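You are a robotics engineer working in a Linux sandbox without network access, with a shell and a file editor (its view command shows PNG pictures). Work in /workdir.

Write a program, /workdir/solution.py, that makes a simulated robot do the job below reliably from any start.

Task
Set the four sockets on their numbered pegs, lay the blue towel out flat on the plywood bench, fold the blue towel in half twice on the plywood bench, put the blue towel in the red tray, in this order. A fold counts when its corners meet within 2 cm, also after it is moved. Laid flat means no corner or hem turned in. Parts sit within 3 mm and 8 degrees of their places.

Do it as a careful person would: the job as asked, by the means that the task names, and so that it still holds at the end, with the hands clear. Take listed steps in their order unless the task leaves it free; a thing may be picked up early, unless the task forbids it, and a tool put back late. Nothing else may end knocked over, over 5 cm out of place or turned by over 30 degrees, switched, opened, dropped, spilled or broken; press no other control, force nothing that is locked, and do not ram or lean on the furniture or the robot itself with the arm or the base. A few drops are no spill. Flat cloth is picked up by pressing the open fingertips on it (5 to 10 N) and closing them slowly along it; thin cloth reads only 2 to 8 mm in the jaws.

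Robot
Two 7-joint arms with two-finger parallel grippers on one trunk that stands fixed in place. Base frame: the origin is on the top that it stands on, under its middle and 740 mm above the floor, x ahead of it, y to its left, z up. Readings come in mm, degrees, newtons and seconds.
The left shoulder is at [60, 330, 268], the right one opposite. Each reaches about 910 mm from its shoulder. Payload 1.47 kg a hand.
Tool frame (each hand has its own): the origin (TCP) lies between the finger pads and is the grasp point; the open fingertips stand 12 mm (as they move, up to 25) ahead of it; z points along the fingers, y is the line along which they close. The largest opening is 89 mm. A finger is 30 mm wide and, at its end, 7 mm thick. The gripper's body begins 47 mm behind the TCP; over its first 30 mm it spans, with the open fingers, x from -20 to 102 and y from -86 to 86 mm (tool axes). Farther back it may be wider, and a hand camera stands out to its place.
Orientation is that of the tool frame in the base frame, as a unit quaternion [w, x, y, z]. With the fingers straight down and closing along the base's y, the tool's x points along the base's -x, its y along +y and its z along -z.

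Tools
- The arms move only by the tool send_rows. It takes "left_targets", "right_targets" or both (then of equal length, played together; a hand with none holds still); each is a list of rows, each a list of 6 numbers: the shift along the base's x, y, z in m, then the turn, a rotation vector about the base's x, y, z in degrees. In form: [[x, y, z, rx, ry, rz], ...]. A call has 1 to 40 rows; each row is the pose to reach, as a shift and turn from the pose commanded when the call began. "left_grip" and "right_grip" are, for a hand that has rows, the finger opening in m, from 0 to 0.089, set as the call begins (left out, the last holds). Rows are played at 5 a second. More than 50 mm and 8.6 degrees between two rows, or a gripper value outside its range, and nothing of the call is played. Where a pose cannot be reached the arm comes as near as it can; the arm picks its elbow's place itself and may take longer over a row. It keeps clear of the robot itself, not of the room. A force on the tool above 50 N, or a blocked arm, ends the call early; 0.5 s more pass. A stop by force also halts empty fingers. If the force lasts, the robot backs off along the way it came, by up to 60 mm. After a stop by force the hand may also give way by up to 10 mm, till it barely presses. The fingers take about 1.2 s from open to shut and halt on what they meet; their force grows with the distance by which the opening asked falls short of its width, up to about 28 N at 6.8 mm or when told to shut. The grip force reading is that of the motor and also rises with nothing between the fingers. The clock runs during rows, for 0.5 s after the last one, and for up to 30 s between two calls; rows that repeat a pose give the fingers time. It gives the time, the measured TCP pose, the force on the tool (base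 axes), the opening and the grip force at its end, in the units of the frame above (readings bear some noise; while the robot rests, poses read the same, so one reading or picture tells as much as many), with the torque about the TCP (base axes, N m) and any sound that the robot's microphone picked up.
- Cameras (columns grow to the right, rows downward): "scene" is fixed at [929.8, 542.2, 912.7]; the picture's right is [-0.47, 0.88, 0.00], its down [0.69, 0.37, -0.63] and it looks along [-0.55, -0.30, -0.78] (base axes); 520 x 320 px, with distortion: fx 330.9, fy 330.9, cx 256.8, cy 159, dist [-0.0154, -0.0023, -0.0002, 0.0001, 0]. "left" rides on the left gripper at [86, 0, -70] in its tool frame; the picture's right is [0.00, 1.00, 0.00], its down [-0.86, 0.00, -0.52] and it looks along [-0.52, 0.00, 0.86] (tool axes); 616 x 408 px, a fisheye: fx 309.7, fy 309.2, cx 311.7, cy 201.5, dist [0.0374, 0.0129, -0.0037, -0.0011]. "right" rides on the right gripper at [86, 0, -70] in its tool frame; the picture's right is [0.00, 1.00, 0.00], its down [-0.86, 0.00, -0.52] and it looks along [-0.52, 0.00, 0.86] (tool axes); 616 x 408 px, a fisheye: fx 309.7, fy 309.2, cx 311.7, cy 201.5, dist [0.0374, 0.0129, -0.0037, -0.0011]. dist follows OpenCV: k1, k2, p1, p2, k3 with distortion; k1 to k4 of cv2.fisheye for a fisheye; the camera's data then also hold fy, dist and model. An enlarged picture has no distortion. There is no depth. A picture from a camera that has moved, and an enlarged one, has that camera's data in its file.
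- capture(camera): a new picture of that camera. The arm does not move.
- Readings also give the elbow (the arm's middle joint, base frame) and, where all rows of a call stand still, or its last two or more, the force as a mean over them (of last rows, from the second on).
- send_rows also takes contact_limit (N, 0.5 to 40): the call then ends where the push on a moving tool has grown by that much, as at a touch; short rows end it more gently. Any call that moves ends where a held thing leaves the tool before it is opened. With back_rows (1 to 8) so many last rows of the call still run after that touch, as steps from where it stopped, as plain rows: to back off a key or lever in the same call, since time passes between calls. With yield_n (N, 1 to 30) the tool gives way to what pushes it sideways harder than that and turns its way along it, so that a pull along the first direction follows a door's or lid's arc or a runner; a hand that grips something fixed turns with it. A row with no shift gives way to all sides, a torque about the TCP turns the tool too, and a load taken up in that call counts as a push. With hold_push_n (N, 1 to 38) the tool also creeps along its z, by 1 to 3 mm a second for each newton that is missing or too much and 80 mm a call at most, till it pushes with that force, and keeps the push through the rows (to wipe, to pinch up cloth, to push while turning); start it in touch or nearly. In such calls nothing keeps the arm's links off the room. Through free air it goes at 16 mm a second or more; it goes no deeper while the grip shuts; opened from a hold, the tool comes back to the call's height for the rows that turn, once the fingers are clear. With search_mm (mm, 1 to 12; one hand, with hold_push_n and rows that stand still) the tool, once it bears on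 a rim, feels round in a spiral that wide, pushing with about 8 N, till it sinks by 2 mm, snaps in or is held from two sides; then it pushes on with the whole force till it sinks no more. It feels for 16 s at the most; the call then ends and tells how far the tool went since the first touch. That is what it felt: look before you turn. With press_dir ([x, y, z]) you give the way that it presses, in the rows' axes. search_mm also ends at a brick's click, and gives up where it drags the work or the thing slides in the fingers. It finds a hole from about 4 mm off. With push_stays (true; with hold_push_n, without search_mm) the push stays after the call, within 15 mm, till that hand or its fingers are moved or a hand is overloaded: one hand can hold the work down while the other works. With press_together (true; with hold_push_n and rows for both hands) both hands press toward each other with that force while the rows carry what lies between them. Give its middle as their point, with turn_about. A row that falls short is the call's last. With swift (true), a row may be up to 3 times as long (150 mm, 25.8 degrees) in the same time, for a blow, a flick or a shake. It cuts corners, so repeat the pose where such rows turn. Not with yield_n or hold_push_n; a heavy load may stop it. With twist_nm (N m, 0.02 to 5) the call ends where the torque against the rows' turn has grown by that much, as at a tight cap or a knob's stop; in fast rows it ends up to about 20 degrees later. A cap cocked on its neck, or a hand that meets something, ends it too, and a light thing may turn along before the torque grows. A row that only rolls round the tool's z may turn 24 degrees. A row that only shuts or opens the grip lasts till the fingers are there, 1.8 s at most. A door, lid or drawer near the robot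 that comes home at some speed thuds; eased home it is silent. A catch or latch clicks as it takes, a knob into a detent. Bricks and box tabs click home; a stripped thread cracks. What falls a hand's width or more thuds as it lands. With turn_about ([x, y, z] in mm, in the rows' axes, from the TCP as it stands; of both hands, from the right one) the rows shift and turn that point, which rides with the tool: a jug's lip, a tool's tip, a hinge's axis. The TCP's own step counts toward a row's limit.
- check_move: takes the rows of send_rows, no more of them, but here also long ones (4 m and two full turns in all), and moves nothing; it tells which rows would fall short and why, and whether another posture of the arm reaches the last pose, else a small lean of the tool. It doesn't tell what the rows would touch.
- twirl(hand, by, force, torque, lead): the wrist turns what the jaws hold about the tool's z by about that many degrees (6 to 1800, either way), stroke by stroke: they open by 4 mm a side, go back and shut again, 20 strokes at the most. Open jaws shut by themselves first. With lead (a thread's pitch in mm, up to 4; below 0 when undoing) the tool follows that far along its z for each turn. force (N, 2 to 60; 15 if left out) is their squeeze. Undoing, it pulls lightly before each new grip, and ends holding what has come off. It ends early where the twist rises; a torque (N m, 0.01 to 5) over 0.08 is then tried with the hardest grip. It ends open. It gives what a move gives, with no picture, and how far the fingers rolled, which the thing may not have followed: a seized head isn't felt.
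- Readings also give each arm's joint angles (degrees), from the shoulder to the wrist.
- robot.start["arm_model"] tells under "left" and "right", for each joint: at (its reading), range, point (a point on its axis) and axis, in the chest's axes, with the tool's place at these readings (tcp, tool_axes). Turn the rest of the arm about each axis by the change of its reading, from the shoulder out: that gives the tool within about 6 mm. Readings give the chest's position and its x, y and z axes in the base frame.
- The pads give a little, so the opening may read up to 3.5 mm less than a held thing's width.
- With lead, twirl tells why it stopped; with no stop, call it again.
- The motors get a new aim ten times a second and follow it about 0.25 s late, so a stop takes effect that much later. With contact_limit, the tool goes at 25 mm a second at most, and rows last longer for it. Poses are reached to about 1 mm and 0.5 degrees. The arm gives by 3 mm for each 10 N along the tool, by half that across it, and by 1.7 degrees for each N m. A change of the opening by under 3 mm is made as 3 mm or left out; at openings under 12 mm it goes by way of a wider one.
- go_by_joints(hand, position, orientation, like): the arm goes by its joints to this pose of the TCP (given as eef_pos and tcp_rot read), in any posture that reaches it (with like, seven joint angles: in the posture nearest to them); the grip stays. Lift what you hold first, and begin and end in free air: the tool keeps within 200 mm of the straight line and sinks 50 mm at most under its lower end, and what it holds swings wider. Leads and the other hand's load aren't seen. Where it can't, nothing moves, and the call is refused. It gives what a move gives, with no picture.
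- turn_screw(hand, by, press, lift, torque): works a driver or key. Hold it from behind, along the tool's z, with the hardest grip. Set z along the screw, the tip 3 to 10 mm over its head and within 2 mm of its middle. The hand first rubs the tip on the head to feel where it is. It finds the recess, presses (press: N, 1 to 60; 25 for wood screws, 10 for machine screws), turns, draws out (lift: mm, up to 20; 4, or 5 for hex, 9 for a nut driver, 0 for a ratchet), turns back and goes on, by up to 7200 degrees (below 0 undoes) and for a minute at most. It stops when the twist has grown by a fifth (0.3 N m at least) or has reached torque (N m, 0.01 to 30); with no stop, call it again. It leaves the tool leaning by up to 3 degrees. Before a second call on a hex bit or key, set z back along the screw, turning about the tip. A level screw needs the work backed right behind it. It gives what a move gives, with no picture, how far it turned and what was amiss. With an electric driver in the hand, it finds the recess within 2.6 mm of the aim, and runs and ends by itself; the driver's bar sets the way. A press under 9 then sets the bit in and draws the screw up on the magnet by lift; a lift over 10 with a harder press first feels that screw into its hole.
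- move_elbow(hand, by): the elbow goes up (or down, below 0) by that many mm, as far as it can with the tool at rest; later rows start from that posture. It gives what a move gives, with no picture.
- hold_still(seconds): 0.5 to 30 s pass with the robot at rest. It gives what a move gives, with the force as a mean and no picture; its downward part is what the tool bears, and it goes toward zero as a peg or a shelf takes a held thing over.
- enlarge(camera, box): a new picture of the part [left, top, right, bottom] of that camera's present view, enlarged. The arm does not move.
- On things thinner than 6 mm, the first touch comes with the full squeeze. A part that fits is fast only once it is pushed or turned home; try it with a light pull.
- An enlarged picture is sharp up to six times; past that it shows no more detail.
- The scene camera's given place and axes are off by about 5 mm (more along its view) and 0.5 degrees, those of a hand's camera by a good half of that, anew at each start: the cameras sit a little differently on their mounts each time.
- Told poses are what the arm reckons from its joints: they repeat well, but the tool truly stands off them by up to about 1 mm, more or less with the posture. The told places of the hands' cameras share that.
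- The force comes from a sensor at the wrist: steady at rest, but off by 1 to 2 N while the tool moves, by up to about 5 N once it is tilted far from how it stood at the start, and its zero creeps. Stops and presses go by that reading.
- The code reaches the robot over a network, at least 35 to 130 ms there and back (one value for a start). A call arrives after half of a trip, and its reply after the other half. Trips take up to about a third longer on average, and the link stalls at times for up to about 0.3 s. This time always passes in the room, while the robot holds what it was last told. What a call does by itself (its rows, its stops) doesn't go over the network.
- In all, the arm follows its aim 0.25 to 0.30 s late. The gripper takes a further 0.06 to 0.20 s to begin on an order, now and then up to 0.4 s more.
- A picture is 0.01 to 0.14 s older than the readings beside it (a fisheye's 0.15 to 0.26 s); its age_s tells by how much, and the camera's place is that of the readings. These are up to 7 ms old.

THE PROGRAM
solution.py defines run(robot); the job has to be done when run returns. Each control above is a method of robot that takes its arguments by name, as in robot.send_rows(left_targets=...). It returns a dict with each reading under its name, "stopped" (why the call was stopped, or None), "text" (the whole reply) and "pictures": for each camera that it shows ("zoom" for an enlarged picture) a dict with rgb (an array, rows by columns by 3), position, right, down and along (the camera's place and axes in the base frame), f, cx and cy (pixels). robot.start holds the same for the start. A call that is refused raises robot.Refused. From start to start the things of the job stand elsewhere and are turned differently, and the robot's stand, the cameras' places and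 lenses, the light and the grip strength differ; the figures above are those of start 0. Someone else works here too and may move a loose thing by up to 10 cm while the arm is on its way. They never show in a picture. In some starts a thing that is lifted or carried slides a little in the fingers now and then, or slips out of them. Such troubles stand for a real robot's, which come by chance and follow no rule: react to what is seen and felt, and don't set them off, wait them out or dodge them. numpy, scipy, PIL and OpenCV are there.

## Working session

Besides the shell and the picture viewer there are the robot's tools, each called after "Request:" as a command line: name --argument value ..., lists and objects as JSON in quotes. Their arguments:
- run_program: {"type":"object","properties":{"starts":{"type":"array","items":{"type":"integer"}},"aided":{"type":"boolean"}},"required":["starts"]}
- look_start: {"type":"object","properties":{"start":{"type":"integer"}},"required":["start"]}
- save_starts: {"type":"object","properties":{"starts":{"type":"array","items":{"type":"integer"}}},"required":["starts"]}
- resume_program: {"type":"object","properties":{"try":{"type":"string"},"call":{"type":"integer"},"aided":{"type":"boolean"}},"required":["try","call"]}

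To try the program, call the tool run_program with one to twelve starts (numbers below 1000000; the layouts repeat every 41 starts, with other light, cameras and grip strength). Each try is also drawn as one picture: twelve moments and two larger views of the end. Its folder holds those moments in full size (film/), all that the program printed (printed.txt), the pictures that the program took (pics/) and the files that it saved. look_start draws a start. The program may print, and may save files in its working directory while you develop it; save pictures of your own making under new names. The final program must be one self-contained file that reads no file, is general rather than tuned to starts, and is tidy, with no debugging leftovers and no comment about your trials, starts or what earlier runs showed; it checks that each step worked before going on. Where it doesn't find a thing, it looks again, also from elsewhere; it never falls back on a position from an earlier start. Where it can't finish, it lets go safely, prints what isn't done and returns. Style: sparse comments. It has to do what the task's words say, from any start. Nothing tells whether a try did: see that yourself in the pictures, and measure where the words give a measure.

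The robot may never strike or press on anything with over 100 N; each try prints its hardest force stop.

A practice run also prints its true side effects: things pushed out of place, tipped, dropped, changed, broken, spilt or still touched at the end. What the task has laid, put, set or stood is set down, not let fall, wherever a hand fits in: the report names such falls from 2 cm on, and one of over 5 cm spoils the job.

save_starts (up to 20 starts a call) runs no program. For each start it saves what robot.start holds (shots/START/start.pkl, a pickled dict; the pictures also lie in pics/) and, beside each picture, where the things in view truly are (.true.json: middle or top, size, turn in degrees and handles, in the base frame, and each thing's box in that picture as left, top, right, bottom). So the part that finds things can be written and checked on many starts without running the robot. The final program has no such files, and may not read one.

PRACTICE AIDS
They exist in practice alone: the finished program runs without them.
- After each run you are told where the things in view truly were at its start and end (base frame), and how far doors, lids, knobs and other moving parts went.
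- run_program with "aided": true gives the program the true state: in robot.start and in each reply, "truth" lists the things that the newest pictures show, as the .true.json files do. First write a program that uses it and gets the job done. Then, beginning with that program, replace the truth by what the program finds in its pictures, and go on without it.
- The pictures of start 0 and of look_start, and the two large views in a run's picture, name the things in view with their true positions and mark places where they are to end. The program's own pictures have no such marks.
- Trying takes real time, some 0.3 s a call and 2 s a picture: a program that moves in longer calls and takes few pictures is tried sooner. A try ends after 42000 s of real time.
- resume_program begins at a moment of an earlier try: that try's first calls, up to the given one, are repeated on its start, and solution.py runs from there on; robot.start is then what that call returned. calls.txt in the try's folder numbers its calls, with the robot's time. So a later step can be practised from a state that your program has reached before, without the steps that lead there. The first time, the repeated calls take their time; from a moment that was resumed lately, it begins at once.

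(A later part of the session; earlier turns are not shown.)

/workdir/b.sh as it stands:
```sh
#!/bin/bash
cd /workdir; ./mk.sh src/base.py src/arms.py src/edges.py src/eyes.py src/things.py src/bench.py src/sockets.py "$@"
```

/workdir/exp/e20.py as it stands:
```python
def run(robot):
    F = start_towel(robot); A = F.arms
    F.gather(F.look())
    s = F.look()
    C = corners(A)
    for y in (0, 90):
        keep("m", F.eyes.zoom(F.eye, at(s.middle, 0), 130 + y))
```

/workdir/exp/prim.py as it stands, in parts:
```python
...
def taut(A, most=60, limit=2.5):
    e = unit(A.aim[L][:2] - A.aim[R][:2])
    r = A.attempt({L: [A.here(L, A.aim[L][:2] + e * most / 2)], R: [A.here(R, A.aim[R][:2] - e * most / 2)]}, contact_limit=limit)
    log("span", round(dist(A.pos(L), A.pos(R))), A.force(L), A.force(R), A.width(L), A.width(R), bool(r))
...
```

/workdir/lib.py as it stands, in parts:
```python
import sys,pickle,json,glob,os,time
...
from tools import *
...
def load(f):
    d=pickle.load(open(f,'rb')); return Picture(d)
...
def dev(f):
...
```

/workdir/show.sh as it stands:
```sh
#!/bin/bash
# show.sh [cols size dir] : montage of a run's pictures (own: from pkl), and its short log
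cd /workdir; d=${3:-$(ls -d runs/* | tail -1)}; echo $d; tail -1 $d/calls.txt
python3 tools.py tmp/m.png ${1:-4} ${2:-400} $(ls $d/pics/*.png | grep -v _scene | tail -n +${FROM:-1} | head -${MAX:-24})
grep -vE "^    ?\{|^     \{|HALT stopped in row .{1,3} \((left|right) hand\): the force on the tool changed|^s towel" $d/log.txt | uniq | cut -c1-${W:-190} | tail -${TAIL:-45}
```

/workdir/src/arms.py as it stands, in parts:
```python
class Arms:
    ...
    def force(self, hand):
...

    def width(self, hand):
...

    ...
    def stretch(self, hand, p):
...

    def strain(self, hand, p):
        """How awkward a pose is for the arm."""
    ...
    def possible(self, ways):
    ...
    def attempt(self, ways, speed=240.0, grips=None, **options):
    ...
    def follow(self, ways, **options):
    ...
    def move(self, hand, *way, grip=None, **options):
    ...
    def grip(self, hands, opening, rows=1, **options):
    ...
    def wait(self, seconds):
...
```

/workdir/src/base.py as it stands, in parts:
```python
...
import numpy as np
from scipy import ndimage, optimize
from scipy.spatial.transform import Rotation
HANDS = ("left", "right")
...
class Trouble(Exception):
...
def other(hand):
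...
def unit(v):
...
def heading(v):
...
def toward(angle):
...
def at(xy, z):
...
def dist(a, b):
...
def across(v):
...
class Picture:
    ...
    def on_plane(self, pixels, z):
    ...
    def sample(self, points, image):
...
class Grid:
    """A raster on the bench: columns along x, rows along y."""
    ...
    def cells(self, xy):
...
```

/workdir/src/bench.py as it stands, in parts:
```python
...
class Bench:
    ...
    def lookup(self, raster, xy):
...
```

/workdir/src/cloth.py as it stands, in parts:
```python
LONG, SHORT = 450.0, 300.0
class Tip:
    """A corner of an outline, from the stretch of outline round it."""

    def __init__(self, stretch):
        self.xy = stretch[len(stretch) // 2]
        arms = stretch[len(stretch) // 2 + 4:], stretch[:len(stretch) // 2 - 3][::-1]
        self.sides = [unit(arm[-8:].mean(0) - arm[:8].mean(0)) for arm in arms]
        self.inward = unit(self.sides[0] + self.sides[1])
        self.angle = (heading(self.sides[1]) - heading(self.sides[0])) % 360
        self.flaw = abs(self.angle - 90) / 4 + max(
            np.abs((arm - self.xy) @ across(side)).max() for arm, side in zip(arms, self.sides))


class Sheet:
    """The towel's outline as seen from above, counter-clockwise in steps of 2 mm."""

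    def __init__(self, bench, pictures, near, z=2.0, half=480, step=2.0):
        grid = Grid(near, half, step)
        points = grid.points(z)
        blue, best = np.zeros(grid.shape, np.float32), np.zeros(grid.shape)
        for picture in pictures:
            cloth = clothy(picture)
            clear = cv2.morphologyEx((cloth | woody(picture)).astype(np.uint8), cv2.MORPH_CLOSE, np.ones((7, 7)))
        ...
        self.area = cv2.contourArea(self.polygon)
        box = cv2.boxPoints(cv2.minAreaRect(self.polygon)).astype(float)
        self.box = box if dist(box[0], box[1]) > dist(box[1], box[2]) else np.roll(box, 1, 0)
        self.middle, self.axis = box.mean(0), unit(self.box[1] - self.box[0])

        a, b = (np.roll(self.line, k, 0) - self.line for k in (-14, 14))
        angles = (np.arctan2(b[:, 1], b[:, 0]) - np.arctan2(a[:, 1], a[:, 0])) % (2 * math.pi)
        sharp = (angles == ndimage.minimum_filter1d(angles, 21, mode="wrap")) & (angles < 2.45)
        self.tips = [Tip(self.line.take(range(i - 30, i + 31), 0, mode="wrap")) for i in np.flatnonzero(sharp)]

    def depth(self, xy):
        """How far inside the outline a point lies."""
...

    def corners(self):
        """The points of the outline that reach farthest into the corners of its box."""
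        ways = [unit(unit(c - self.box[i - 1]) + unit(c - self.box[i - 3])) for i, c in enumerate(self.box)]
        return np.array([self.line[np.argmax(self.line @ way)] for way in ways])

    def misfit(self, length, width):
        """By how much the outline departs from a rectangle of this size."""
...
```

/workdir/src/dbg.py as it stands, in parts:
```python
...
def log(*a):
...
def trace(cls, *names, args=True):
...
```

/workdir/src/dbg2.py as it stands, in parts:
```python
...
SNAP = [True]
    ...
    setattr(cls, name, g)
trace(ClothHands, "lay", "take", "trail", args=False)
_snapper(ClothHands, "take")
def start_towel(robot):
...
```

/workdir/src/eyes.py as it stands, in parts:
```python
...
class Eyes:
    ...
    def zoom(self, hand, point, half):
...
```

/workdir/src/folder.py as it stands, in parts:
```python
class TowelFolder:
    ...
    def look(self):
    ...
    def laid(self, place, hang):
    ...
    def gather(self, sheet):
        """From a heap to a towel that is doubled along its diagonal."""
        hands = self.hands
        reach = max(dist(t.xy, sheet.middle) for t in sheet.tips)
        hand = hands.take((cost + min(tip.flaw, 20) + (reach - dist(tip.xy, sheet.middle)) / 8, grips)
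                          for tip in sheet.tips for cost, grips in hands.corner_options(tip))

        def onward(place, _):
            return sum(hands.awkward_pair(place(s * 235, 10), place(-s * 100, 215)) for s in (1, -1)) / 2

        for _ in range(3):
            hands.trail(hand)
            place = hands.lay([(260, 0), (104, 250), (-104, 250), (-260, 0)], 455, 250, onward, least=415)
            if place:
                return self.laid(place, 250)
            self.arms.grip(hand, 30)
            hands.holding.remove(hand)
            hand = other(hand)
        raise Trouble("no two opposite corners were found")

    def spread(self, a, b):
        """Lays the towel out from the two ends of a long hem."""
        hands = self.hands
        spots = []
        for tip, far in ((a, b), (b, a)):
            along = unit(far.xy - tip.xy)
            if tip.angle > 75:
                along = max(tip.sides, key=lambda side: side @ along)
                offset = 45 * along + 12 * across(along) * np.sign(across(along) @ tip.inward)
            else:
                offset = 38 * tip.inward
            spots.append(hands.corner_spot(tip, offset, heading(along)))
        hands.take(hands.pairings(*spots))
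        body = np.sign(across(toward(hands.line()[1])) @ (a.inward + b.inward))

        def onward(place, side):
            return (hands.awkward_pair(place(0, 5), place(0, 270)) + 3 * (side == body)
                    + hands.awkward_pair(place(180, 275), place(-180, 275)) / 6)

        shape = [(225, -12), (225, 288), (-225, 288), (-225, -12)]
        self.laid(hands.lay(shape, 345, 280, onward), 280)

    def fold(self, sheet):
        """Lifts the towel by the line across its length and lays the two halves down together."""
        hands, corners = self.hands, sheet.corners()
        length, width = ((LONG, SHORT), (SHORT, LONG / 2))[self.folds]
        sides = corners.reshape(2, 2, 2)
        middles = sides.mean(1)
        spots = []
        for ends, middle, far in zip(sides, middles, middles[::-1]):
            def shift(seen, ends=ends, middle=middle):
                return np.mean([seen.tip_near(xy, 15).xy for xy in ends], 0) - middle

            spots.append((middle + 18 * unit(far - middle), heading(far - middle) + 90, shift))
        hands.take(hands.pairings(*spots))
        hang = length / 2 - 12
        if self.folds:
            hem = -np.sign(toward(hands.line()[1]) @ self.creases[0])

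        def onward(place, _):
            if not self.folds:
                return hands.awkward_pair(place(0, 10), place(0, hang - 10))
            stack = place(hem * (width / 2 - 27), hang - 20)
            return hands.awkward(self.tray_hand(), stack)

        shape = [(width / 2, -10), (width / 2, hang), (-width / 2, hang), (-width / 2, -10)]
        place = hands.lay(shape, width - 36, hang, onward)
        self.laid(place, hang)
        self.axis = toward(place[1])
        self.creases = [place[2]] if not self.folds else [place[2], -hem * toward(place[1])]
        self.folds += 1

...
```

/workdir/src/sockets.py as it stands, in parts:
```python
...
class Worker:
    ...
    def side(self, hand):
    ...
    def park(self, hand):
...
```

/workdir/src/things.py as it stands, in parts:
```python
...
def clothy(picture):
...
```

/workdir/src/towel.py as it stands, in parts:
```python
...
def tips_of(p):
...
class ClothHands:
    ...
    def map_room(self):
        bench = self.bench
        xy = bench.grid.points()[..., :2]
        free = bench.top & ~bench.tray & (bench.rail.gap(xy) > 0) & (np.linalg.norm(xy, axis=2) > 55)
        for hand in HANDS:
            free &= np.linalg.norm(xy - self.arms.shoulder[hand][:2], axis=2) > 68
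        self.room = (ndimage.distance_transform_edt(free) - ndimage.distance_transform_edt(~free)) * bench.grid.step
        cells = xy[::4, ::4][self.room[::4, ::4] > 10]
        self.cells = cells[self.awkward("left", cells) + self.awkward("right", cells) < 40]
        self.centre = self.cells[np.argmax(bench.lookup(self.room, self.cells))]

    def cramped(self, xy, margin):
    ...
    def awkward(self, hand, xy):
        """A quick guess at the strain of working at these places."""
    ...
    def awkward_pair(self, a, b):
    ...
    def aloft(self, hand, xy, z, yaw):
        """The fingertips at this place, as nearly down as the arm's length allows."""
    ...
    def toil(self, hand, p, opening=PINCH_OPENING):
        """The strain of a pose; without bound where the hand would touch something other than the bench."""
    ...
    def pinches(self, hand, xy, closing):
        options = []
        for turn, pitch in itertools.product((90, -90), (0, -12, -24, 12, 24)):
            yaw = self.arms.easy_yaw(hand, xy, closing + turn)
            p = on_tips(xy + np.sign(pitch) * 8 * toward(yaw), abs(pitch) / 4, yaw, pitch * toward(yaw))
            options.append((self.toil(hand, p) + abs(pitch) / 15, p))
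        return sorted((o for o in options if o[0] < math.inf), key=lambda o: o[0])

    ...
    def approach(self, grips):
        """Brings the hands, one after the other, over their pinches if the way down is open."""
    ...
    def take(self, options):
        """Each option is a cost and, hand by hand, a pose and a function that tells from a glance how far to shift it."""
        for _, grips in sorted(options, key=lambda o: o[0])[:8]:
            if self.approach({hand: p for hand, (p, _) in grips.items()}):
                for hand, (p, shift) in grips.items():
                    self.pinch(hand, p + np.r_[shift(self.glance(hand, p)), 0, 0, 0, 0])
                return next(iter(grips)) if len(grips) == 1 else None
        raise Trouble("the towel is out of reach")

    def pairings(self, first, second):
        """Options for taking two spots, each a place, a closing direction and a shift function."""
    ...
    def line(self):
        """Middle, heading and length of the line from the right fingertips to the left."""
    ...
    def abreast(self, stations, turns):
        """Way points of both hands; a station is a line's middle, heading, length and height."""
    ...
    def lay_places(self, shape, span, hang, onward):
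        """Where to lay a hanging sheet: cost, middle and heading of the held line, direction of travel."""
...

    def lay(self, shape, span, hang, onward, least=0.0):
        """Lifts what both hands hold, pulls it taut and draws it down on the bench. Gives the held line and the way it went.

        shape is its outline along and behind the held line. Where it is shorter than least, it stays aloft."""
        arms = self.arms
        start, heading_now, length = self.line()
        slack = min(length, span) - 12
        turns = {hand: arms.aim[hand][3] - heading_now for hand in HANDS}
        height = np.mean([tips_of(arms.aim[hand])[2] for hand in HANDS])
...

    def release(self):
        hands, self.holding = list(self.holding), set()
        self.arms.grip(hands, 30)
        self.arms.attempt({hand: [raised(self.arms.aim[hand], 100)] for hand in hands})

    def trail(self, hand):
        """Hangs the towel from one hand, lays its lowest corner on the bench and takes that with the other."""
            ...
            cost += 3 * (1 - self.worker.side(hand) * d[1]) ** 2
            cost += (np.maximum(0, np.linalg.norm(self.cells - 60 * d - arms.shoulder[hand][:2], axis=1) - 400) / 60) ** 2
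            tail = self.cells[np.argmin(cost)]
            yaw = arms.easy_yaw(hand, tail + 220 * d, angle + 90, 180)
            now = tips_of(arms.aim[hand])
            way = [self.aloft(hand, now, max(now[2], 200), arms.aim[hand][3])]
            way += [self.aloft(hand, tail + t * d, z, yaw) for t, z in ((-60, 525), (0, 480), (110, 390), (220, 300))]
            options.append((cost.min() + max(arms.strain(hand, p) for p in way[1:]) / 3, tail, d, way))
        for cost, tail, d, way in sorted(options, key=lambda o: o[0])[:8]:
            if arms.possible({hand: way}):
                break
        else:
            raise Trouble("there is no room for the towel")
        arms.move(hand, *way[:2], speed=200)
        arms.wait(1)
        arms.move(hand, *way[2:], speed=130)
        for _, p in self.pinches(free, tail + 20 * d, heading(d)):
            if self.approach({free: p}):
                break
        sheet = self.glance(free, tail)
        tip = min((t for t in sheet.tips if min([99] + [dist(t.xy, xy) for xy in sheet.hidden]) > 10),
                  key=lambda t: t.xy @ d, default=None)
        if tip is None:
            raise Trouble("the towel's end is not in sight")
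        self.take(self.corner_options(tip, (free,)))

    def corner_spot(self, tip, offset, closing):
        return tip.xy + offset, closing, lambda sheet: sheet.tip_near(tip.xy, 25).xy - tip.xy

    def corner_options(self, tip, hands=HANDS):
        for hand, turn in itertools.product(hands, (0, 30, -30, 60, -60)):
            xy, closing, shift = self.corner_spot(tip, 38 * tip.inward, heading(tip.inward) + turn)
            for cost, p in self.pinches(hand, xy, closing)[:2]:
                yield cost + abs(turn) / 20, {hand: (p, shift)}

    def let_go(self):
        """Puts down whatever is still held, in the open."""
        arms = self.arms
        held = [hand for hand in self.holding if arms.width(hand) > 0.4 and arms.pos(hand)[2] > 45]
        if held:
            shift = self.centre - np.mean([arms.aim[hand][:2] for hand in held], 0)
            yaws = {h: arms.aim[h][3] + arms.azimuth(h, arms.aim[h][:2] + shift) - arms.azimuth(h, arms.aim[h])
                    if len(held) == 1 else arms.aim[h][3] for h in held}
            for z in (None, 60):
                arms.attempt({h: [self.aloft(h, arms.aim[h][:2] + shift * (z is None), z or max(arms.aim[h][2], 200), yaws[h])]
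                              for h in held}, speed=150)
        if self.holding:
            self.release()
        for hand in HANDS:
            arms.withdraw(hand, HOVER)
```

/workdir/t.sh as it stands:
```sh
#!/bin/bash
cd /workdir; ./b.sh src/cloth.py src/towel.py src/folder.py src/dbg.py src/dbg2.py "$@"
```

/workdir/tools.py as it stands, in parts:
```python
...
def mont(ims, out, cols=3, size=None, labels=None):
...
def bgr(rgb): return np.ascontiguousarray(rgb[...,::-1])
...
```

View /workdir/tmp/m.png

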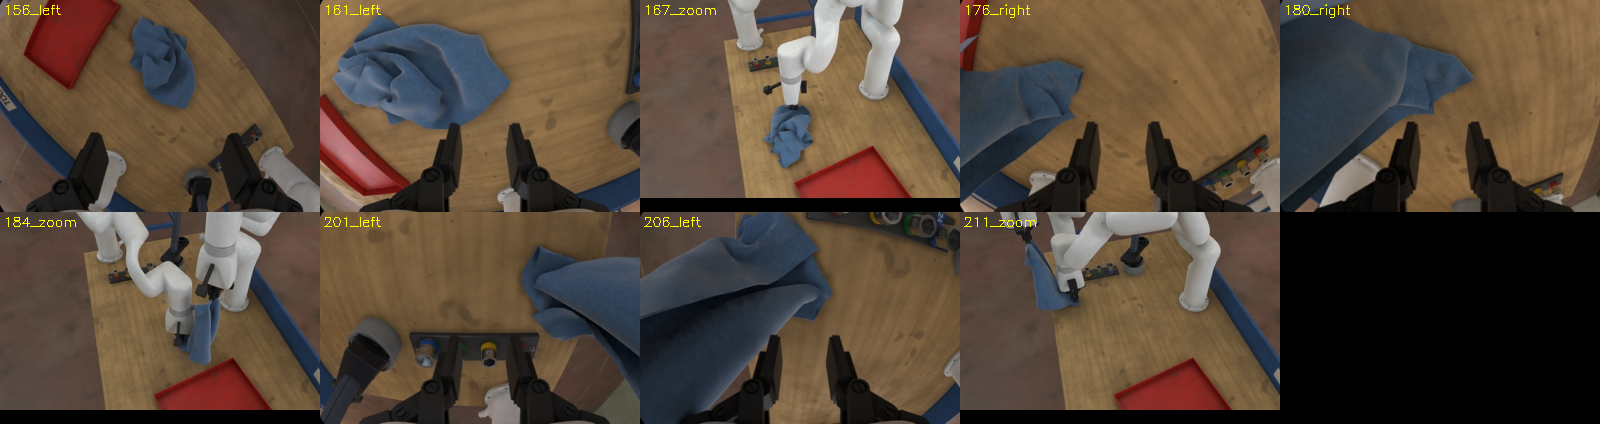

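```bash
cd /workdir && grep -E "s towel|hold_push|contact_limit': 1.5|left': 30|right': 30" runs/035_start0/log.txt | sed 's/HALT stopped.*{/HALT {/' | cut -c1-200; python3 - <<'E'
from lib import *
for f in sorted(glob.glob('runs/035_start0/*.pkl'))[7:]:
    d=pickle.load(open(f,'rb'))
    print(f[-16:], d['aim'].round(), [t['own_corners'] for t in d['truth'] if 'towel' in t['name']])
E
```

```text
    {'left': 0} {'hold_push_n': 7, 'press_dir': [0, 0, -1]} l t 182.8 [316.3  86.4  26.2] [-61.   0.  -0.] F [-0.7  0.5  6.6] w 2.7 8.3 q [ 42   3   1 154   0  23 -18] ez 557.1
s towel [[408, 83, 1], [549, 162, 1], [514, 208, 23], [320, 84, 0]] 0.27 52.0
    {'right': 0} {'hold_push_n': 7, 'press_dir': [0, 0, -1]} r t 206.9 [352.6 226.7  27.7] [23.  0.  0.] F [-0.1 -0.6  6.6] w 2.4 28.1 q [ 45  47  23  86 -22  50  52] ez 433.0
s towel [[448, 311, 57], [332, 210, 1], [288, 217, 1], [381, 323, 254]] 0.15 309.0
   HALT {'contact_limit': 1.5} l t 218.5 [619.8 215.  299.9] [-16.   0.   0.] F [-0.1 -0.9 -0.3] w 2.7 7.3 q [ 20  19 -11  81   3  80  -6] ez 528.1
   HALT {'contact_limit': 1.5} r t 218.5 [ 493.  -136.9  298.2] [ 6. -0. -0.] F [-0.1  0.5 -0.9] w 2.4 28.2 q [ 11  -1  13 106   0  75  18] ez 562.0
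    {'left': 30}  l t 219.7 [619.7 214.9 299.8] [-16.   0.   0.] F [ 0.3  0.1 -0.3] w 30.0 0.1 q [ 20  19 -11  81   3  80  -6] ez 528.1
    {'left': 0} {'hold_push_n': 7, 'press_dir': [0, 0, -1]} l t 255.8 [ 296.5 -122.1   27.7] [-130.    1.   -0.] F [ 0.7 -0.5  7. ] w 4.9 4.7 q [ 34  29  29 119 -24  37 -51] ez 502.1
s towel [[246, -165, 12], [380, -226, 227], [365, -210, 41], [285, -139, 7]] 0.18 311.0
rt0/008_left.pkl [320.  83. 150. -61.   0.   0.] [[[408.0, 83.0, 1.0], [549.0, 162.0, 1.0], [514.0, 208.0, 23.0], [303.0, 75.0, 1.0]]]
t0/009_right.pkl [360. 140. 150.  -0.   0.   0.] [[[444.0, 308.0, 57.0], [334.0, 207.0, 2.0], [286.0, 219.0, 1.0], [380.0, 324.0, 254.0]]]
t0/010_right.pkl [354. 232. 150.  22.   0.   0.] [[[445.0, 309.0, 57.0], [334.0, 207.0, 2.0], [286.0, 219.0, 1.0], [380.0, 324.0, 254.0]]]
rt0/011_left.pkl [214. -74. 150.  45.   0.   0.] [[[242.0, -161.0, 5.0], [382.0, -226.0, 229.0], [368.0, -207.0, 42.0], [287.0, -122.0, 2.0]]]
rt0/012_left.pkl [ 293. -129.  150. -130.    0.    0.] [[[242.0, -161.0, 5.0], [382.0, -226.0, 229.0], [368.0, -207.0, 42.0], [287.0, -122.0, 2.0]]]
```

```bash
cd /workdir && python3 - <<'E'
T='src/towel.py'
s=open(T).read()
i=s.index("    def lay(self, shape"); j=s.index("    def release(self)")
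s=s[:i]+'''    def turns(self):
        return {hand: self.arms.aim[hand][3] - self.line()[1] for hand in HANDS}

    def hoist(self, z, longest, line=None):
        """Lifts what both hands hold, where it is or to the given line, and pulls it taut. Gives the span."""
        arms, turns = self.arms, self.turns()
        middle, angle, span = self.line()
        if line is None:
            stations = [(middle, angle, span - 10, height) for height in (z / 3, 2 * z / 3, z)]
        else:
            arms.follow({h: [self.aloft(h, tips_of(arms.aim[h]), 200, arms.aim[h][3])] for h in HANDS}, speed=150)
            stations, turns = [(*line, z)], dict.fromkeys(HANDS, -90)
        arms.follow(self.abreast(stations, turns), speed=130)
        middle, angle, _, _ = stations[-1]

        def tension():
            return (arms.force("right") - arms.force("left"))[:2] @ toward(angle) / 2

        slack = tension()
        for _ in range(4):
            if not arms.attempt(self.abreast([(middle, angle, longest, z)], turns), contact_limit=2.2) or tension() > slack + 1.3:
                break
        self.check_hold()
        return self.line()[2]

    def check_hold(self):
        if min(self.arms.width(hand) for hand in self.holding) < 0.5:
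            raise Trouble("the towel slipped")

    def lay(self, shape, hang, onward):
        """Draws what hangs between the hands down on the bench; shape is its outline along and behind the held line."""
        arms, turns = self.arms, self.turns()
        middle, angle_now, span = self.line()
        options = []
        for cost, end, angle, n in self.lay_places(shape, span, hang, onward)[:16]:
            top = end - (hang + 45) * n
            over = [(middle + s * (top - middle), angle_now + s * (angle - angle_now), span - 3, hang + 30)
                    for s in (0.25, 0.5, 0.75, 1)]
            down = [(end - back * n, angle, span - 3, z) for back, z in
                    ((hang + 5, hang - 5), (0.66 * hang - 8, 0.66 * hang), (0.33 * hang - 4, 0.33 * hang + 3), (0, 7))]
            over, down = self.abreast(over, turns), self.abreast(down, turns)
            cost += sum(max(self.toil(hand, p) for p in over[hand][-1:] + down[hand]) for hand in HANDS)
            options.append((cost + abs(angle - angle_now) / 60, (end, angle, n), over, down))
        for cost, place, over, down in sorted(options, key=lambda o: o[0]):
            if cost < math.inf and arms.possible({hand: over[hand] + down[hand] for hand in HANDS}):
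                arms.follow(over, speed=140)
                arms.wait(0.5)
                arms.follow(down, speed=110)
                self.check_hold()
                self.release()
                return place
        raise Trouble("there is no room for the towel")

'''+s[j:]
i=s.index("        options = []\n        for angle in range(0, 360, 15)"); j=s.index("        for cost, tail, d, way in")
s=s[:i]+'''        options, side = [], self.worker.side(hand)
        for angle in range(15 * side, 180 * side, 15 * side):
            d = toward(angle)
            cost = sum(self.cramped(self.cells + t * d, room) for t, room in ((-110, 40), (0, 100), (80, 90), (190, 10)))
            cost += self.awkward(free, self.cells) + self.awkward(hand, self.cells + 190 * d) / 3 + 3 * (1 - abs(d[1])) ** 2
            cost += (np.maximum(0, np.linalg.norm(self.cells - 130 * d - arms.shoulder[hand][:2], axis=1) - 430) / 50) ** 2
            tail, now, yaw = self.cells[np.argmin(cost)], tips_of(arms.aim[hand]), angle - 90 * side
            way = [self.aloft(hand, now, max(now[2], 200), arms.aim[hand][3])]
            way += [self.aloft(hand, tail + t * d, z, yaw) for t, z in ((-130, 530), (-60, 470), (65, 360), (190, 250))]
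            options.append((cost.min() + max(arms.strain(hand, p) for p in way[1:]) / 3, tail, d, way))
'''+s[j:]
s=s.replace('''        arms.move(hand, *way[2:], speed=130)
''','''        arms.move(hand, *way[2:], speed=130)
        self.check_hold()
''')
s=s.replace('''            for cost, p in self.pinches(hand, xy, closing)[:2]:
                yield cost + abs(turn) / 20, {hand: (p, shift)}''','''            for cost, p in self.pinches(hand, xy, closing)[:4]:
                untwisted = self.worker.side(hand) * toward(p[3]) @ across(tip.inward)
                yield cost + abs(turn) / 30 - untwisted, {hand: (p, shift)}''')
s=s.replace('''        for _, p in self.pinches(free, tail + 20 * d, heading(d)):
            if self.approach({free: p}):
                break
''','''        for _, p in self.pinches(free, tail + 20 * d, heading(d)):
            if self.approach({free: p}):
                break
        else:
            raise Trouble("the towel's end is out of reach")
''')
s=s.replace('''        self.centre = self.cells[np.argmax(bench.lookup(self.room, self.cells))]
''','''        self.centre = self.cells[np.argmin(self.cramped(self.cells, 250) / 20 + self.awkward_pair(
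            self.cells + [0, 230], self.cells - [0, 230]))]
''')
open(T,'w').write(s)
F='src/folder.py'
s=open(F).read()
i=s.index("        for _ in range(3):\n            hands.trail"); j=s.index("    def spread")
s=s[:i]+'''        for _ in range(3):
            hands.trail(hand)
            span = hands.hoist(290, 520, (hands.centre, 90, 300))
            if span > 415:
                return self.laid(hands.lay([(260, 0), (104, 250), (-104, 250), (-260, 0)], 250, onward), 250)
            if span > 345:
                return self.lay_out(0)
            self.arms.grip(hand, 30)
            hands.holding.remove(hand)
            hand = other(hand)
        raise Trouble("no two corners were found")

    def lay_out(self, body):
        hands = self.hands

        def onward(place, side):
            return (hands.awkward_pair(place(0, 5), place(0, 270)) + 3 * (side == body)
                    + hands.awkward_pair(place(180, 275), place(-180, 275)) / 6)

        self.laid(hands.lay([(225, -12), (225, 288), (-225, 288), (-225, -12)], 280, onward), 280)

'''+s[j:]
i=s.index("\n        def onward(place, side):", s.index("    def spread")); j=s.index("    def fold")
s=s[:i]+'''        hands.hoist(310, 420)
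        self.lay_out(body)

'''+s[j:]
s=s.replace("        place = hands.lay(shape, width - 36, hang, onward)\n","        hands.hoist(hang + 30, width - 20)\n        place = hands.lay(shape, hang, onward)\n")
open(F,'w').write(s)
E
sed -i 's/trace(ClothHands, "lay", "take", "trail", args=False)/trace(ClothHands, "lay", "take", "hoist", args=False); _snapper(ClothHands, "hoist", 130)/' src/dbg2.py; ./t.sh exp/e20.py
```

```text
(no output)
```

Request:
resume_program --try "029_start0" --call 113 --aided true

```text
start 0: the program ran to its end; ended at 241 s after 66 calls; force stops 0; side effects: none; picture: runs/036_start0/film.png
truly, at the start (base frame, mm): thirteen millimetre socket middle [221.0, 5.0, 19.0], turned 171.0 degrees; seventeen millimetre socket middle [188.0, -43.0, 19.0], turned -121.0 degrees; nineteen millimetre socket middle [294.0, -32.0, 19.0], turned 137.0 degrees; twenty-four millimetre socket middle [128.0, 136.0, 19.0], turned -59.0 degrees; blue towel middle [443.0, 139.0, 16.0], its own corners [[408.0, 83.0, 1.0], [549.0, 162.0, 1.0], [514.0, 208.0, 23.0], [303.0, 75.0, 1.0]], 28% lying open; plywood bench top [318.0, 247.0, 0.0], turned 45.0 degrees; red tray top [542.0, 450.0, 4.0], turned 56.0 degrees; red tray middle [542.0, 450.0, 15.0], turned 56.0 degrees
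truly, at the end (base frame, mm): thirteen millimetre socket middle [189.0, -191.0, 31.0], turned 135.0 degrees; seventeen millimetre socket middle [151.0, -154.0, 31.0], turned -135.0 degrees; nineteen millimetre socket middle [115.0, -117.0, 31.0], turned 136.0 degrees; twenty-four millimetre socket middle [78.0, -81.0, 31.0], turned -46.0 degrees; blue towel middle [423.0, -17.0, 5.0], its own corners [[373.0, 163.0, 2.0], [344.0, -207.0, 8.0], [230.0, -4.0, 1.0], [579.0, 58.0, 11.0]], 56% lying open; plywood bench top [318.0, 247.0, 0.0], turned 45.0 degrees; red tray top [542.0, 450.0, 4.0], turned 56.0 degrees
```

```bash
cd /workdir && FROM=10 ./show.sh 5 320
```

```text
runs/036_start0
179 241.4 s enlarge
[169.3 #7] LOOK Sheet(area 27.0 box 247x215 hid 0 ([500.  68.] a123 f17) ([565. 200.] a84 f8) ([425. 234.] a116 f13) ([288.  65.] a100 f5)) misfit [191, 107, 66]
 T [[408, 83, 1], [549, 162, 1], [514, 208, 23], [303, 75, 1]] 0.28 53.0 01,23,03,12,02,13: [162, 250, 105, 62, 165, 261]
   impossible {'right': '[321.5  83.   24.  -61.    0.   -0. ]'} row 5: the arm would meet the other arm; short by 76.0 mm and 0.0 degr
   impossible {'right': '[321.5  83.   24.  -31.    0.   -0. ]'} row 5: the arm would meet the other arm; short by 76.0 mm and 2.0 degr
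[183.2 #8 cpu0.3] take  -> left
[211.5 #10 cpu0.2] take  -> right
[218.4 #10 cpu0.0] hoist  -> 405.70
[230.2 #10 cpu0.2] lay  -> ([460. -40.], 50, [ 0.8 -0.6])
[241.1 #12] LOOK Sheet(area 53.2 box 454x238 hid 0 ([613.  96.] a88 f8) ([576. 140.] a135 f14) ([378. 159.] a88 f3) ([236.  -8.] a90 f2) ([ 313. -231.] a111 f12)) misfit [120, 82, 120]
 T [[373, 163, 2], [344, -207, 8], [230, -4, 1], [579, 58, 11]] 0.56 27.0 01,23,03,12,02,13: [371, 355, 231, 233, 220, 354]
```

View /workdir/tmp/m.png

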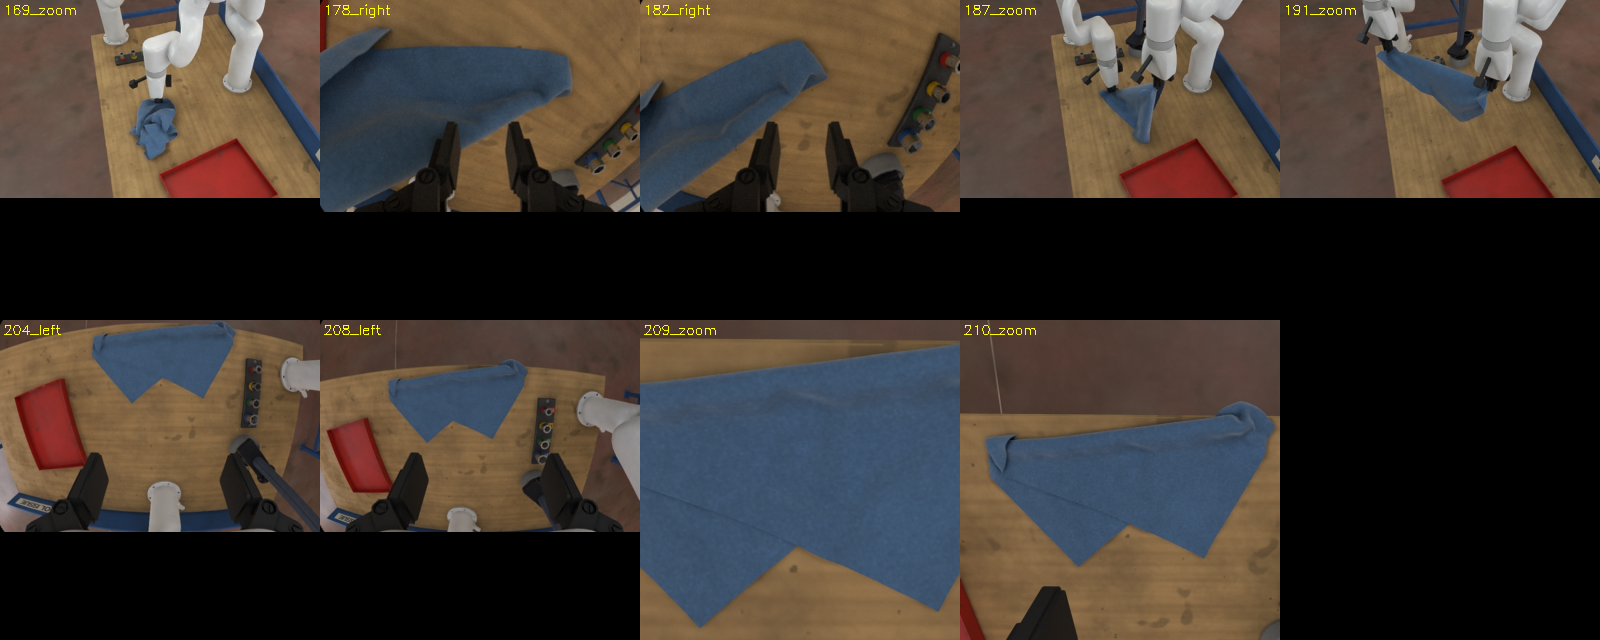

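```bash
cd /workdir && python3 - <<'E'
def sub(f,a,b):
    s=open(f).read(); assert s.count(a)==1,(f,a,s.count(a)); open(f,'w').write(s.replace(a,b))
sub('src/base.py','from scipy import ndimage, optimize','from scipy import ndimage, optimize, spatial')
C='src/cloth.py'
sub(C,'''    def __init__(self, stretch):
        self.xy = stretch[len(stretch) // 2]
        arms = stretch[len(stretch) // 2 + 4:], stretch[:len(stretch) // 2 - 3][::-1]
''','''    def __init__(self, line, index):
        self.xy = line[index]
        self.ways = [line.take(index + sense * np.arange(240), 0, mode="wrap") for sense in (1, -1)]
        arms = [way[4:31] for way in self.ways]
''')
sub(C,"Tip(self.line.take(range(i - 30, i + 31), 0, mode=\"wrap\"))","Tip(self.line, i)")
sub(C,'''class Sheet:
''','''class Hem:
    """One side of a square corner: how far it is seen to run straight, and how far there is cloth along it."""

    def __init__(self, sheet, tip, side):
        self.tip, self.way = tip, tip.ways[side]
        k = 25
        while k < 228 and unit(self.way[k + 10] - self.way[k]) @ unit(self.way[k] - tip.xy) > 0.87:
            k += 1
        self.end = self.way[k + 3]
        self.along, self.free = unit(self.way[k] - tip.xy), dist(self.end, tip.xy)
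        self.inside = across(self.along) * (1 - 2 * side)
        self.reach = self.free
        while self.reach < 500 and max(sheet.depth(self.place(self.reach, d)) for d in (5, 20)) > 0:
            self.reach += 4

    def place(self, along, inside):
        return self.tip.xy + along * self.along + inside * self.inside

    def spot(self, along):
        """Just inside the hem, this far from the corner."""
        return self.way[np.argmin(abs((self.way[:int(self.free / 2) + 8] - self.tip.xy) @ self.along - along))] + 12 * self.inside

    def seam(self, picture):
        """How plainly the hem goes on as a line across the layer beneath it."""
        grey = np.log(picture.rgb[..., 1:].mean(2, dtype=np.float32) + 10)
        t, s = np.meshgrid(np.arange(14, 100.0), np.arange(-7, 7.1, 0.25), indexing="ij")
        best = 0.0
        for slope in np.arange(-0.14, 0.141, 0.007):
            xy = self.end + t[..., None] * self.along + (s + slope * t)[..., None] * self.inside
            strip = picture.sample(np.dstack([xy, np.full(t.shape, 2.0)]), grey)
            ridge = ndimage.gaussian_filter1d(strip, 3, axis=1, order=2)
            best = max(best, np.median(ridge.reshape(-1, 2, len(s[0])).mean(1), 0)[8:-8].max() / ridge.std())
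        return float(best)


class Sheet:
''')
sub(C,'''    def corners(self):''','''    def slide(self, seen, xy):
        """By how much the outline round xy lies elsewhere in a later view."""
        points, tree = self.line[np.linalg.norm(self.line - xy, axis=1) < 70], spatial.cKDTree(seen.line)
        shift = np.zeros(2)
        for _ in range(40):
            gaps, nearest = tree.query(points + shift)
            shift += np.average(seen.line[nearest] - points - shift, 0, 1 / (8 + gaps))
        if np.median(gaps) > 4 or np.linalg.norm(shift) > 30:
            raise Trouble("the towel does not lie as expected")
        return shift

    def long_hems(self):
        hems = [Hem(self, tip, side) for tip in self.tips if tip.flaw < 9 for side in (0, 1)]
        return [hem for hem in hems if 340 < hem.reach < 475 and hem.free > 80]

    def corners(self):''')
T='src/towel.py'
s=open(T).read()
i=s.index("    def corner_spot"); j=s.index("    def let_go")
s=s[:i]+'''    def corner_options(self, sheet, tip, hands=HANDS, inset=22):
        xy = tip.xy + inset * tip.inward
        for hand, turn in itertools.product(hands, (0, 30, -30, 60, -60)):
            for cost, p in self.pinches(hand, xy, heading(tip.inward) + turn)[:4]:
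                untwisted = self.worker.side(hand) * toward(p[3]) @ across(tip.inward)
                yield cost + abs(turn) / 30 - untwisted, {hand: (p, lambda seen: sheet.slide(seen, xy))}

'''+s[j:]
s=s.replace("self.corner_options(tip, (free,))","self.corner_options(sheet, tip, (free,))")
s=s.replace('''            if self.approach({hand: p for hand, (p, _) in grips.items()}):''','''            if len(grips) == 1 and not self.holding:
                self.worker.park(other(*grips))
            if self.approach({hand: p for hand, (p, _) in grips.items()}):''')
open(T,'w').write(s)
F='src/folder.py'
s=open(F).read()
s=s.replace("hands.corner_options(tip))","hands.corner_options(sheet, tip))")
i=s.index("    def spread"); j=s.index("    def fold")
s=s[:i]+'''    def best_hem(self, sheet):
        """A long hem that lies on top, best one whose own corners are the sound ones."""
        rated = []
        for hem in sheet.long_hems():
            cost = hem.tip.flaw / 6 + abs(LONG - hem.reach) / 40 + self.hands.awkward_pair(hem.place(45, 12), hem.place(390, 12)) / 4
            if hem.free < hem.reach - 90:
                cost += 8 - 4 * min(hem.seam(self.eyes.zoom(self.eye, at(hem.end + 55 * hem.along, 0), 70)), 2)
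            rated.append((cost, hem))
        return min(rated, key=lambda r: r[0])[1] if rated else None

    def spread(self, sheet, hem):
        """Lays the towel out from near the two ends of a long hem."""
        hands = self.hands
        if hem.free > hem.reach - 90:
            far = hem.spot(min(LONG - 42, hem.free - 22))
        else:
            far = max((hem.place(hem.reach - 24, d) for d in range(0, 22, 3)), key=sheet.depth)
        hands.take(hands.pairings(*[(xy, heading(hem.along), lambda seen, xy=xy: sheet.slide(seen, xy))
                                    for xy in (hem.spot(42), far)]))
        body = np.sign(across(toward(hands.line()[1])) @ hem.inside)
        hands.hoist(310, 440)
        self.lay_out(body)

'''+s[j:]
s=s.replace("if span > 415:","if span > 425:").replace("if span > 345:","if span > 355:")
open(F,'w').write(s)
E
cat >> src/dbg2.py <<'E'
_f1 = _fmt
def _fmt(v):
    if isinstance(v, Hem): return f"Hem({v.tip.xy.round()} {heading(v.along):.0f} free {v.free:.0f} reach {v.reach:.0f})"
    return _f1(v)
trace(Hem, "seam", args=False); trace(TowelFolder, "best_hem", args=False); trace(Sheet, "slide", "long_hems", args=False)
E
cat > exp/e21.py <<'E'
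def run(robot):
    F = start_towel(robot); A = F.arms; SNAP[0] = False
    for n in range(5):
        try:
            s = F.look()
            if n == 4 or s.misfit(450, 300) < 9: break
            hem = F.best_hem(s)
            F.spread(s, hem) if hem else F.gather(s)
        except Trouble as e:
            log("TROUBLE", e); F.hands.let_go()
E
cat > looks.py <<'E'
import sys,re
from lib import *
# looks.py run... : top-down rectified views at every LOOK
ims=[];lab=[]
for d in sys.argv[2:]:
    for n in re.findall(r'#(\d+)\] LOOK',open(d+'/log.txt').read()):
        P=dev(glob.glob(f'{d}/{int(n):03d}_*.pkl')[0]); t=[t for t in P.data['truth'] or [] if 'towel' in t['name']]
        m=np.argwhere(clothy(P)[:240]&(P.light[:240,:,2]>70))[:,::-1]
        c=np.mean(t[0]['own_corners'],0)[:2]/2+np.array(t[0]['middle'][:2])/2 if t else P.on_plane(np.median(m,0),0)[:2]
        G=Grid(c,310,1.25); im=bgr(P.sample(G.points(2),P.rgb))
        for k,q in enumerate(t[0]['own_corners'] if t else []):
            u=G.cells(q).round().astype(int); cv2.circle(im,tuple(u.tolist()),3,(0,255,255),1)
        im=np.ascontiguousarray(im[::-1])
        for k,q in enumerate(t[0]['own_corners'] if t else []):
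            u=G.cells(q).round().astype(int); cv2.putText(im,str(k),(int(u[0])+6,int(im.shape[0]-u[1])),0,0.6,(0,255,255),1)
        ims.append(im); lab.append(d.split('_start')[1]+' #'+n)
cols=int(sys.argv[1]); mont(ims,'tmp/m.png',cols,min(400,1600//cols),lab)
E
./t.sh exp/e21.py
```

```text
(no output)
```

Request:
resume_program --try "029_start0" --call 113 --aided true

```text
start 0: the program ran to its end; ended at 377 s after 135 calls; force stops 0; side effects: none; picture: runs/037_start0/film.png
truly, at the start (base frame, mm): thirteen millimetre socket middle [221.0, 5.0, 19.0], turned 171.0 degrees; seventeen millimetre socket middle [188.0, -43.0, 19.0], turned -121.0 degrees; nineteen millimetre socket middle [294.0, -32.0, 19.0], turned 137.0 degrees; twenty-four millimetre socket middle [128.0, 136.0, 19.0], turned -59.0 degrees; blue towel middle [443.0, 139.0, 16.0], its own corners [[408.0, 83.0, 1.0], [549.0, 162.0, 1.0], [514.0, 208.0, 23.0], [303.0, 75.0, 1.0]], 28% lying open; plywood bench top [318.0, 247.0, 0.0], turned 45.0 degrees; red tray top [542.0, 450.0, 4.0], turned 56.0 degrees; red tray middle [542.0, 450.0, 15.0], turned 56.0 degrees
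truly, at the end (base frame, mm): thirteen millimetre socket middle [189.0, -191.0, 31.0], turned 135.0 degrees; seventeen millimetre socket middle [151.0, -154.0, 31.0], turned -135.0 degrees; nineteen millimetre socket middle [115.0, -117.0, 31.0], turned 136.0 degrees; twenty-four millimetre socket middle [78.0, -81.0, 31.0], turned -46.0 degrees; blue towel middle [412.0, 26.0, 7.0], its own corners [[185.0, 46.0, 3.0], [571.0, 120.0, 1.0], [609.0, 120.0, 2.0], [332.0, -199.0, 12.0]], 61% lying open; plywood bench top [318.0, 247.0, 0.0], turned 45.0 degrees; red tray top [542.0, 450.0, 4.0], turned 56.0 degrees
```

```bash
cd /workdir && FROM=10 ./show.sh 5 320; python3 looks.py 5 $(ls -d runs/* | tail -1)
```

```text
runs/037_start0
248 376.6 s capture
[169.2 #7] LOOK Sheet(area 27.0 box 248x214 hid 0 ([500.  68.] a122 f17) ([566. 200.] a84 f8) ([425. 234.] a116 f13) ([287.  65.] a100 f6)) misfit [192, 108, 66]
 T [[408, 83, 1], [549, 162, 1], [514, 208, 23], [303, 75, 1]] 0.28 53.0 01,23,03,12,02,13: [162, 250, 105, 62, 165, 261]
[169.2 #7 cpu0.0] long_hems  -> ()
[169.2 #7 cpu0.0] best_hem  -> None
[179.3 #8 cpu0.0] slide  -> [-2.7  5.8]
[189.0 #8 cpu0.2] take  -> right
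   impossible {'left': '[ 250.   -57.3   24.  -150.    -0.    -0. ]'} row 5: the arm would meet the robot's body; short by 31.0 mm and 52.0 
[208.4 #10 cpu0.0] slide  -> [-0.2 -0.7]
[218.2 #10 cpu0.2] take  -> left
[226.1 #10 cpu0.0] hoist  -> 377.89
[237.9 #10 cpu0.2] lay  -> ([460. -40.], 50, [ 0.8 -0.6])
[247.7 #12] LOOK Sheet(area 44.2 box 418x242 hid 0 ([ 402. -182.] a121 f18) ([598.  86.] a84 f15) ([497. 182.] a91 f3) ([233.  -6.] a89 f3) ([ 331. -207.] a127 f13)) misfit [113, 79, 117]
 T [[227, -2, 2], [603, 109, 1], [588, 103, 13], [359, -176, 19]] 0.47 33.0 01,23,03,12,02,13: [392, 361, 219, 20, 376, 376]
[247.7 #12 cpu0.0] long_hems  -> (Hem([497. 182.] -127 free 188 reach 400), Hem([233.  -6.] 14 free 158 reach 374))
[247.7 #13 cpu0.0] seam  -> 0.25
[247.7 #14 cpu0.0] seam  -> 0.35
[247.7 #14 cpu0.1] best_hem  -> Hem([497. 182.] -127 free 188 reach 400)
[256.3 #15 cpu0.0] slide  -> [-3.6  3. ]
TROUBLE the pinch is empty
[278.9 #16] LOOK Sheet(area 44.5 box 419x244 hid 0 ([ 332. -207.] a130 f14) ([ 399. -193.] a103 f10) ([596.  92.] a86 f13) ([487. 181.] a94 f3) ([233.  -4.] a91 f2)) misfit [112, 79, 117]
 T [[227, -2, 2], [601, 112, 1], [586, 106, 12], [359, -176, 19]] 0.47 33.0 01,23,03,12,02,13: [391, 362, 219, 20, 375, 377]
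[278.9 #16 cpu0.0] long_hems  -> (Hem([487. 181.] -125 free 184 reach 396), Hem([233.  -4.] 13 free 152 reach 360))
[278.9 #17 cpu0.0] seam  -> 0.34
[278.9 #18 cpu0.0] seam  -> 0.47
[278.9 #18 cpu0.1] best_hem  -> Hem([487. 181.] -125 free 184 reach 396)
[286.0 #19 cpu0.0] slide  -> [-2.4  1.1]
[293.2 #20 cpu0.0] slide  -> [-2.6 -0.5]
[300.3 #20 cpu0.3] take  -> None
[305.2 #20 cpu0.0] hoist  -> 361.37
[316.6 #20 cpu0.2] lay  -> ([240. 140.], 50, [-0.8  0.6])
[324.7 #21] LOOK Sheet(area 40.0 box 451x140 hid 0 ([474. 234.] a104 f7) ([370. 319.] a99 f5) ([130.  43.] a122 f20) ([185. -82.] a119 f13)) misfit [112, 84, 117]
 T [[134, -28, 2], [462, 230, 1], [476, 234, 7], [201, -76, 25]] 0.42 40.0 01,23,03,12,02,13: [417, 415, 86, 16, 431, 403]
[324.7 #21 cpu0.0] long_hems  -> (Hem([474. 234.] -132 free 422 reach 434), Hem([370. 319.] -126 free 344 reach 440))
[324.7 #22 cpu0.0] seam  -> 0.14
[324.7 #22 cpu0.1] best_hem  -> Hem([474. 234.] -132 free 422 reach 434)
   impossible {'left': '[441.  208.3  24.  -41.9   0.   -0. ]', 'right': '[203.3 -60.9  24.  138.1  -0.    0. ]'} row 7: the arm would meet the robot's body; short by 19.0 mm and 46.0 
   impossible {'left': '[441.  208.3  24.  -41.9   0.   -0. ]', 'right': '[203.3 -60.9  24.  138.1  -0.    0. ]'} row 5: the arm would meet the robot's body; short by 19.0 mm and 46.0 
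[332.3 #23 cpu0.0] slide  -> [-0.6 -1.3]
[343.2 #24 cpu0.0] slide  -> [7.  8.5]
[352.8 #24 cpu0.3] take  -> None
[357.9 #24 cpu0.0] hoist  -> 348.41
[369.1 #24 cpu0.2] lay  -> ([460. -40.], 50, [ 0.8 -0.6])
[376.5 #25] LOOK Sheet(area 58.3 box 425x281 hid 0 ([605. 118.] a116 f14) ([512. 204.] a97 f4) ([192.  44.] a91 f2) ([ 320. -197.] a103 f13)) misfit [112, 75, 119]
 T [[185, 46, 3], [571, 120, 1], [609, 120, 2], [332, -199, 12]] 0.61 35.0 01,23,03,12,02,13: [393, 423, 286, 38, 430, 399]
Traceback (most recent call last):
  File "/workdir/looks.py", line 9, in <module>
    c=np.mean(t[0]['own_corners'],0)[:2]/2+np.array(t[0]['middle'][:2])/2 if t else P.on_plane(np.median(m,0),0)[:2]
                                                    ~~~~^^^^^^^^^^
KeyError: 'middle'
```

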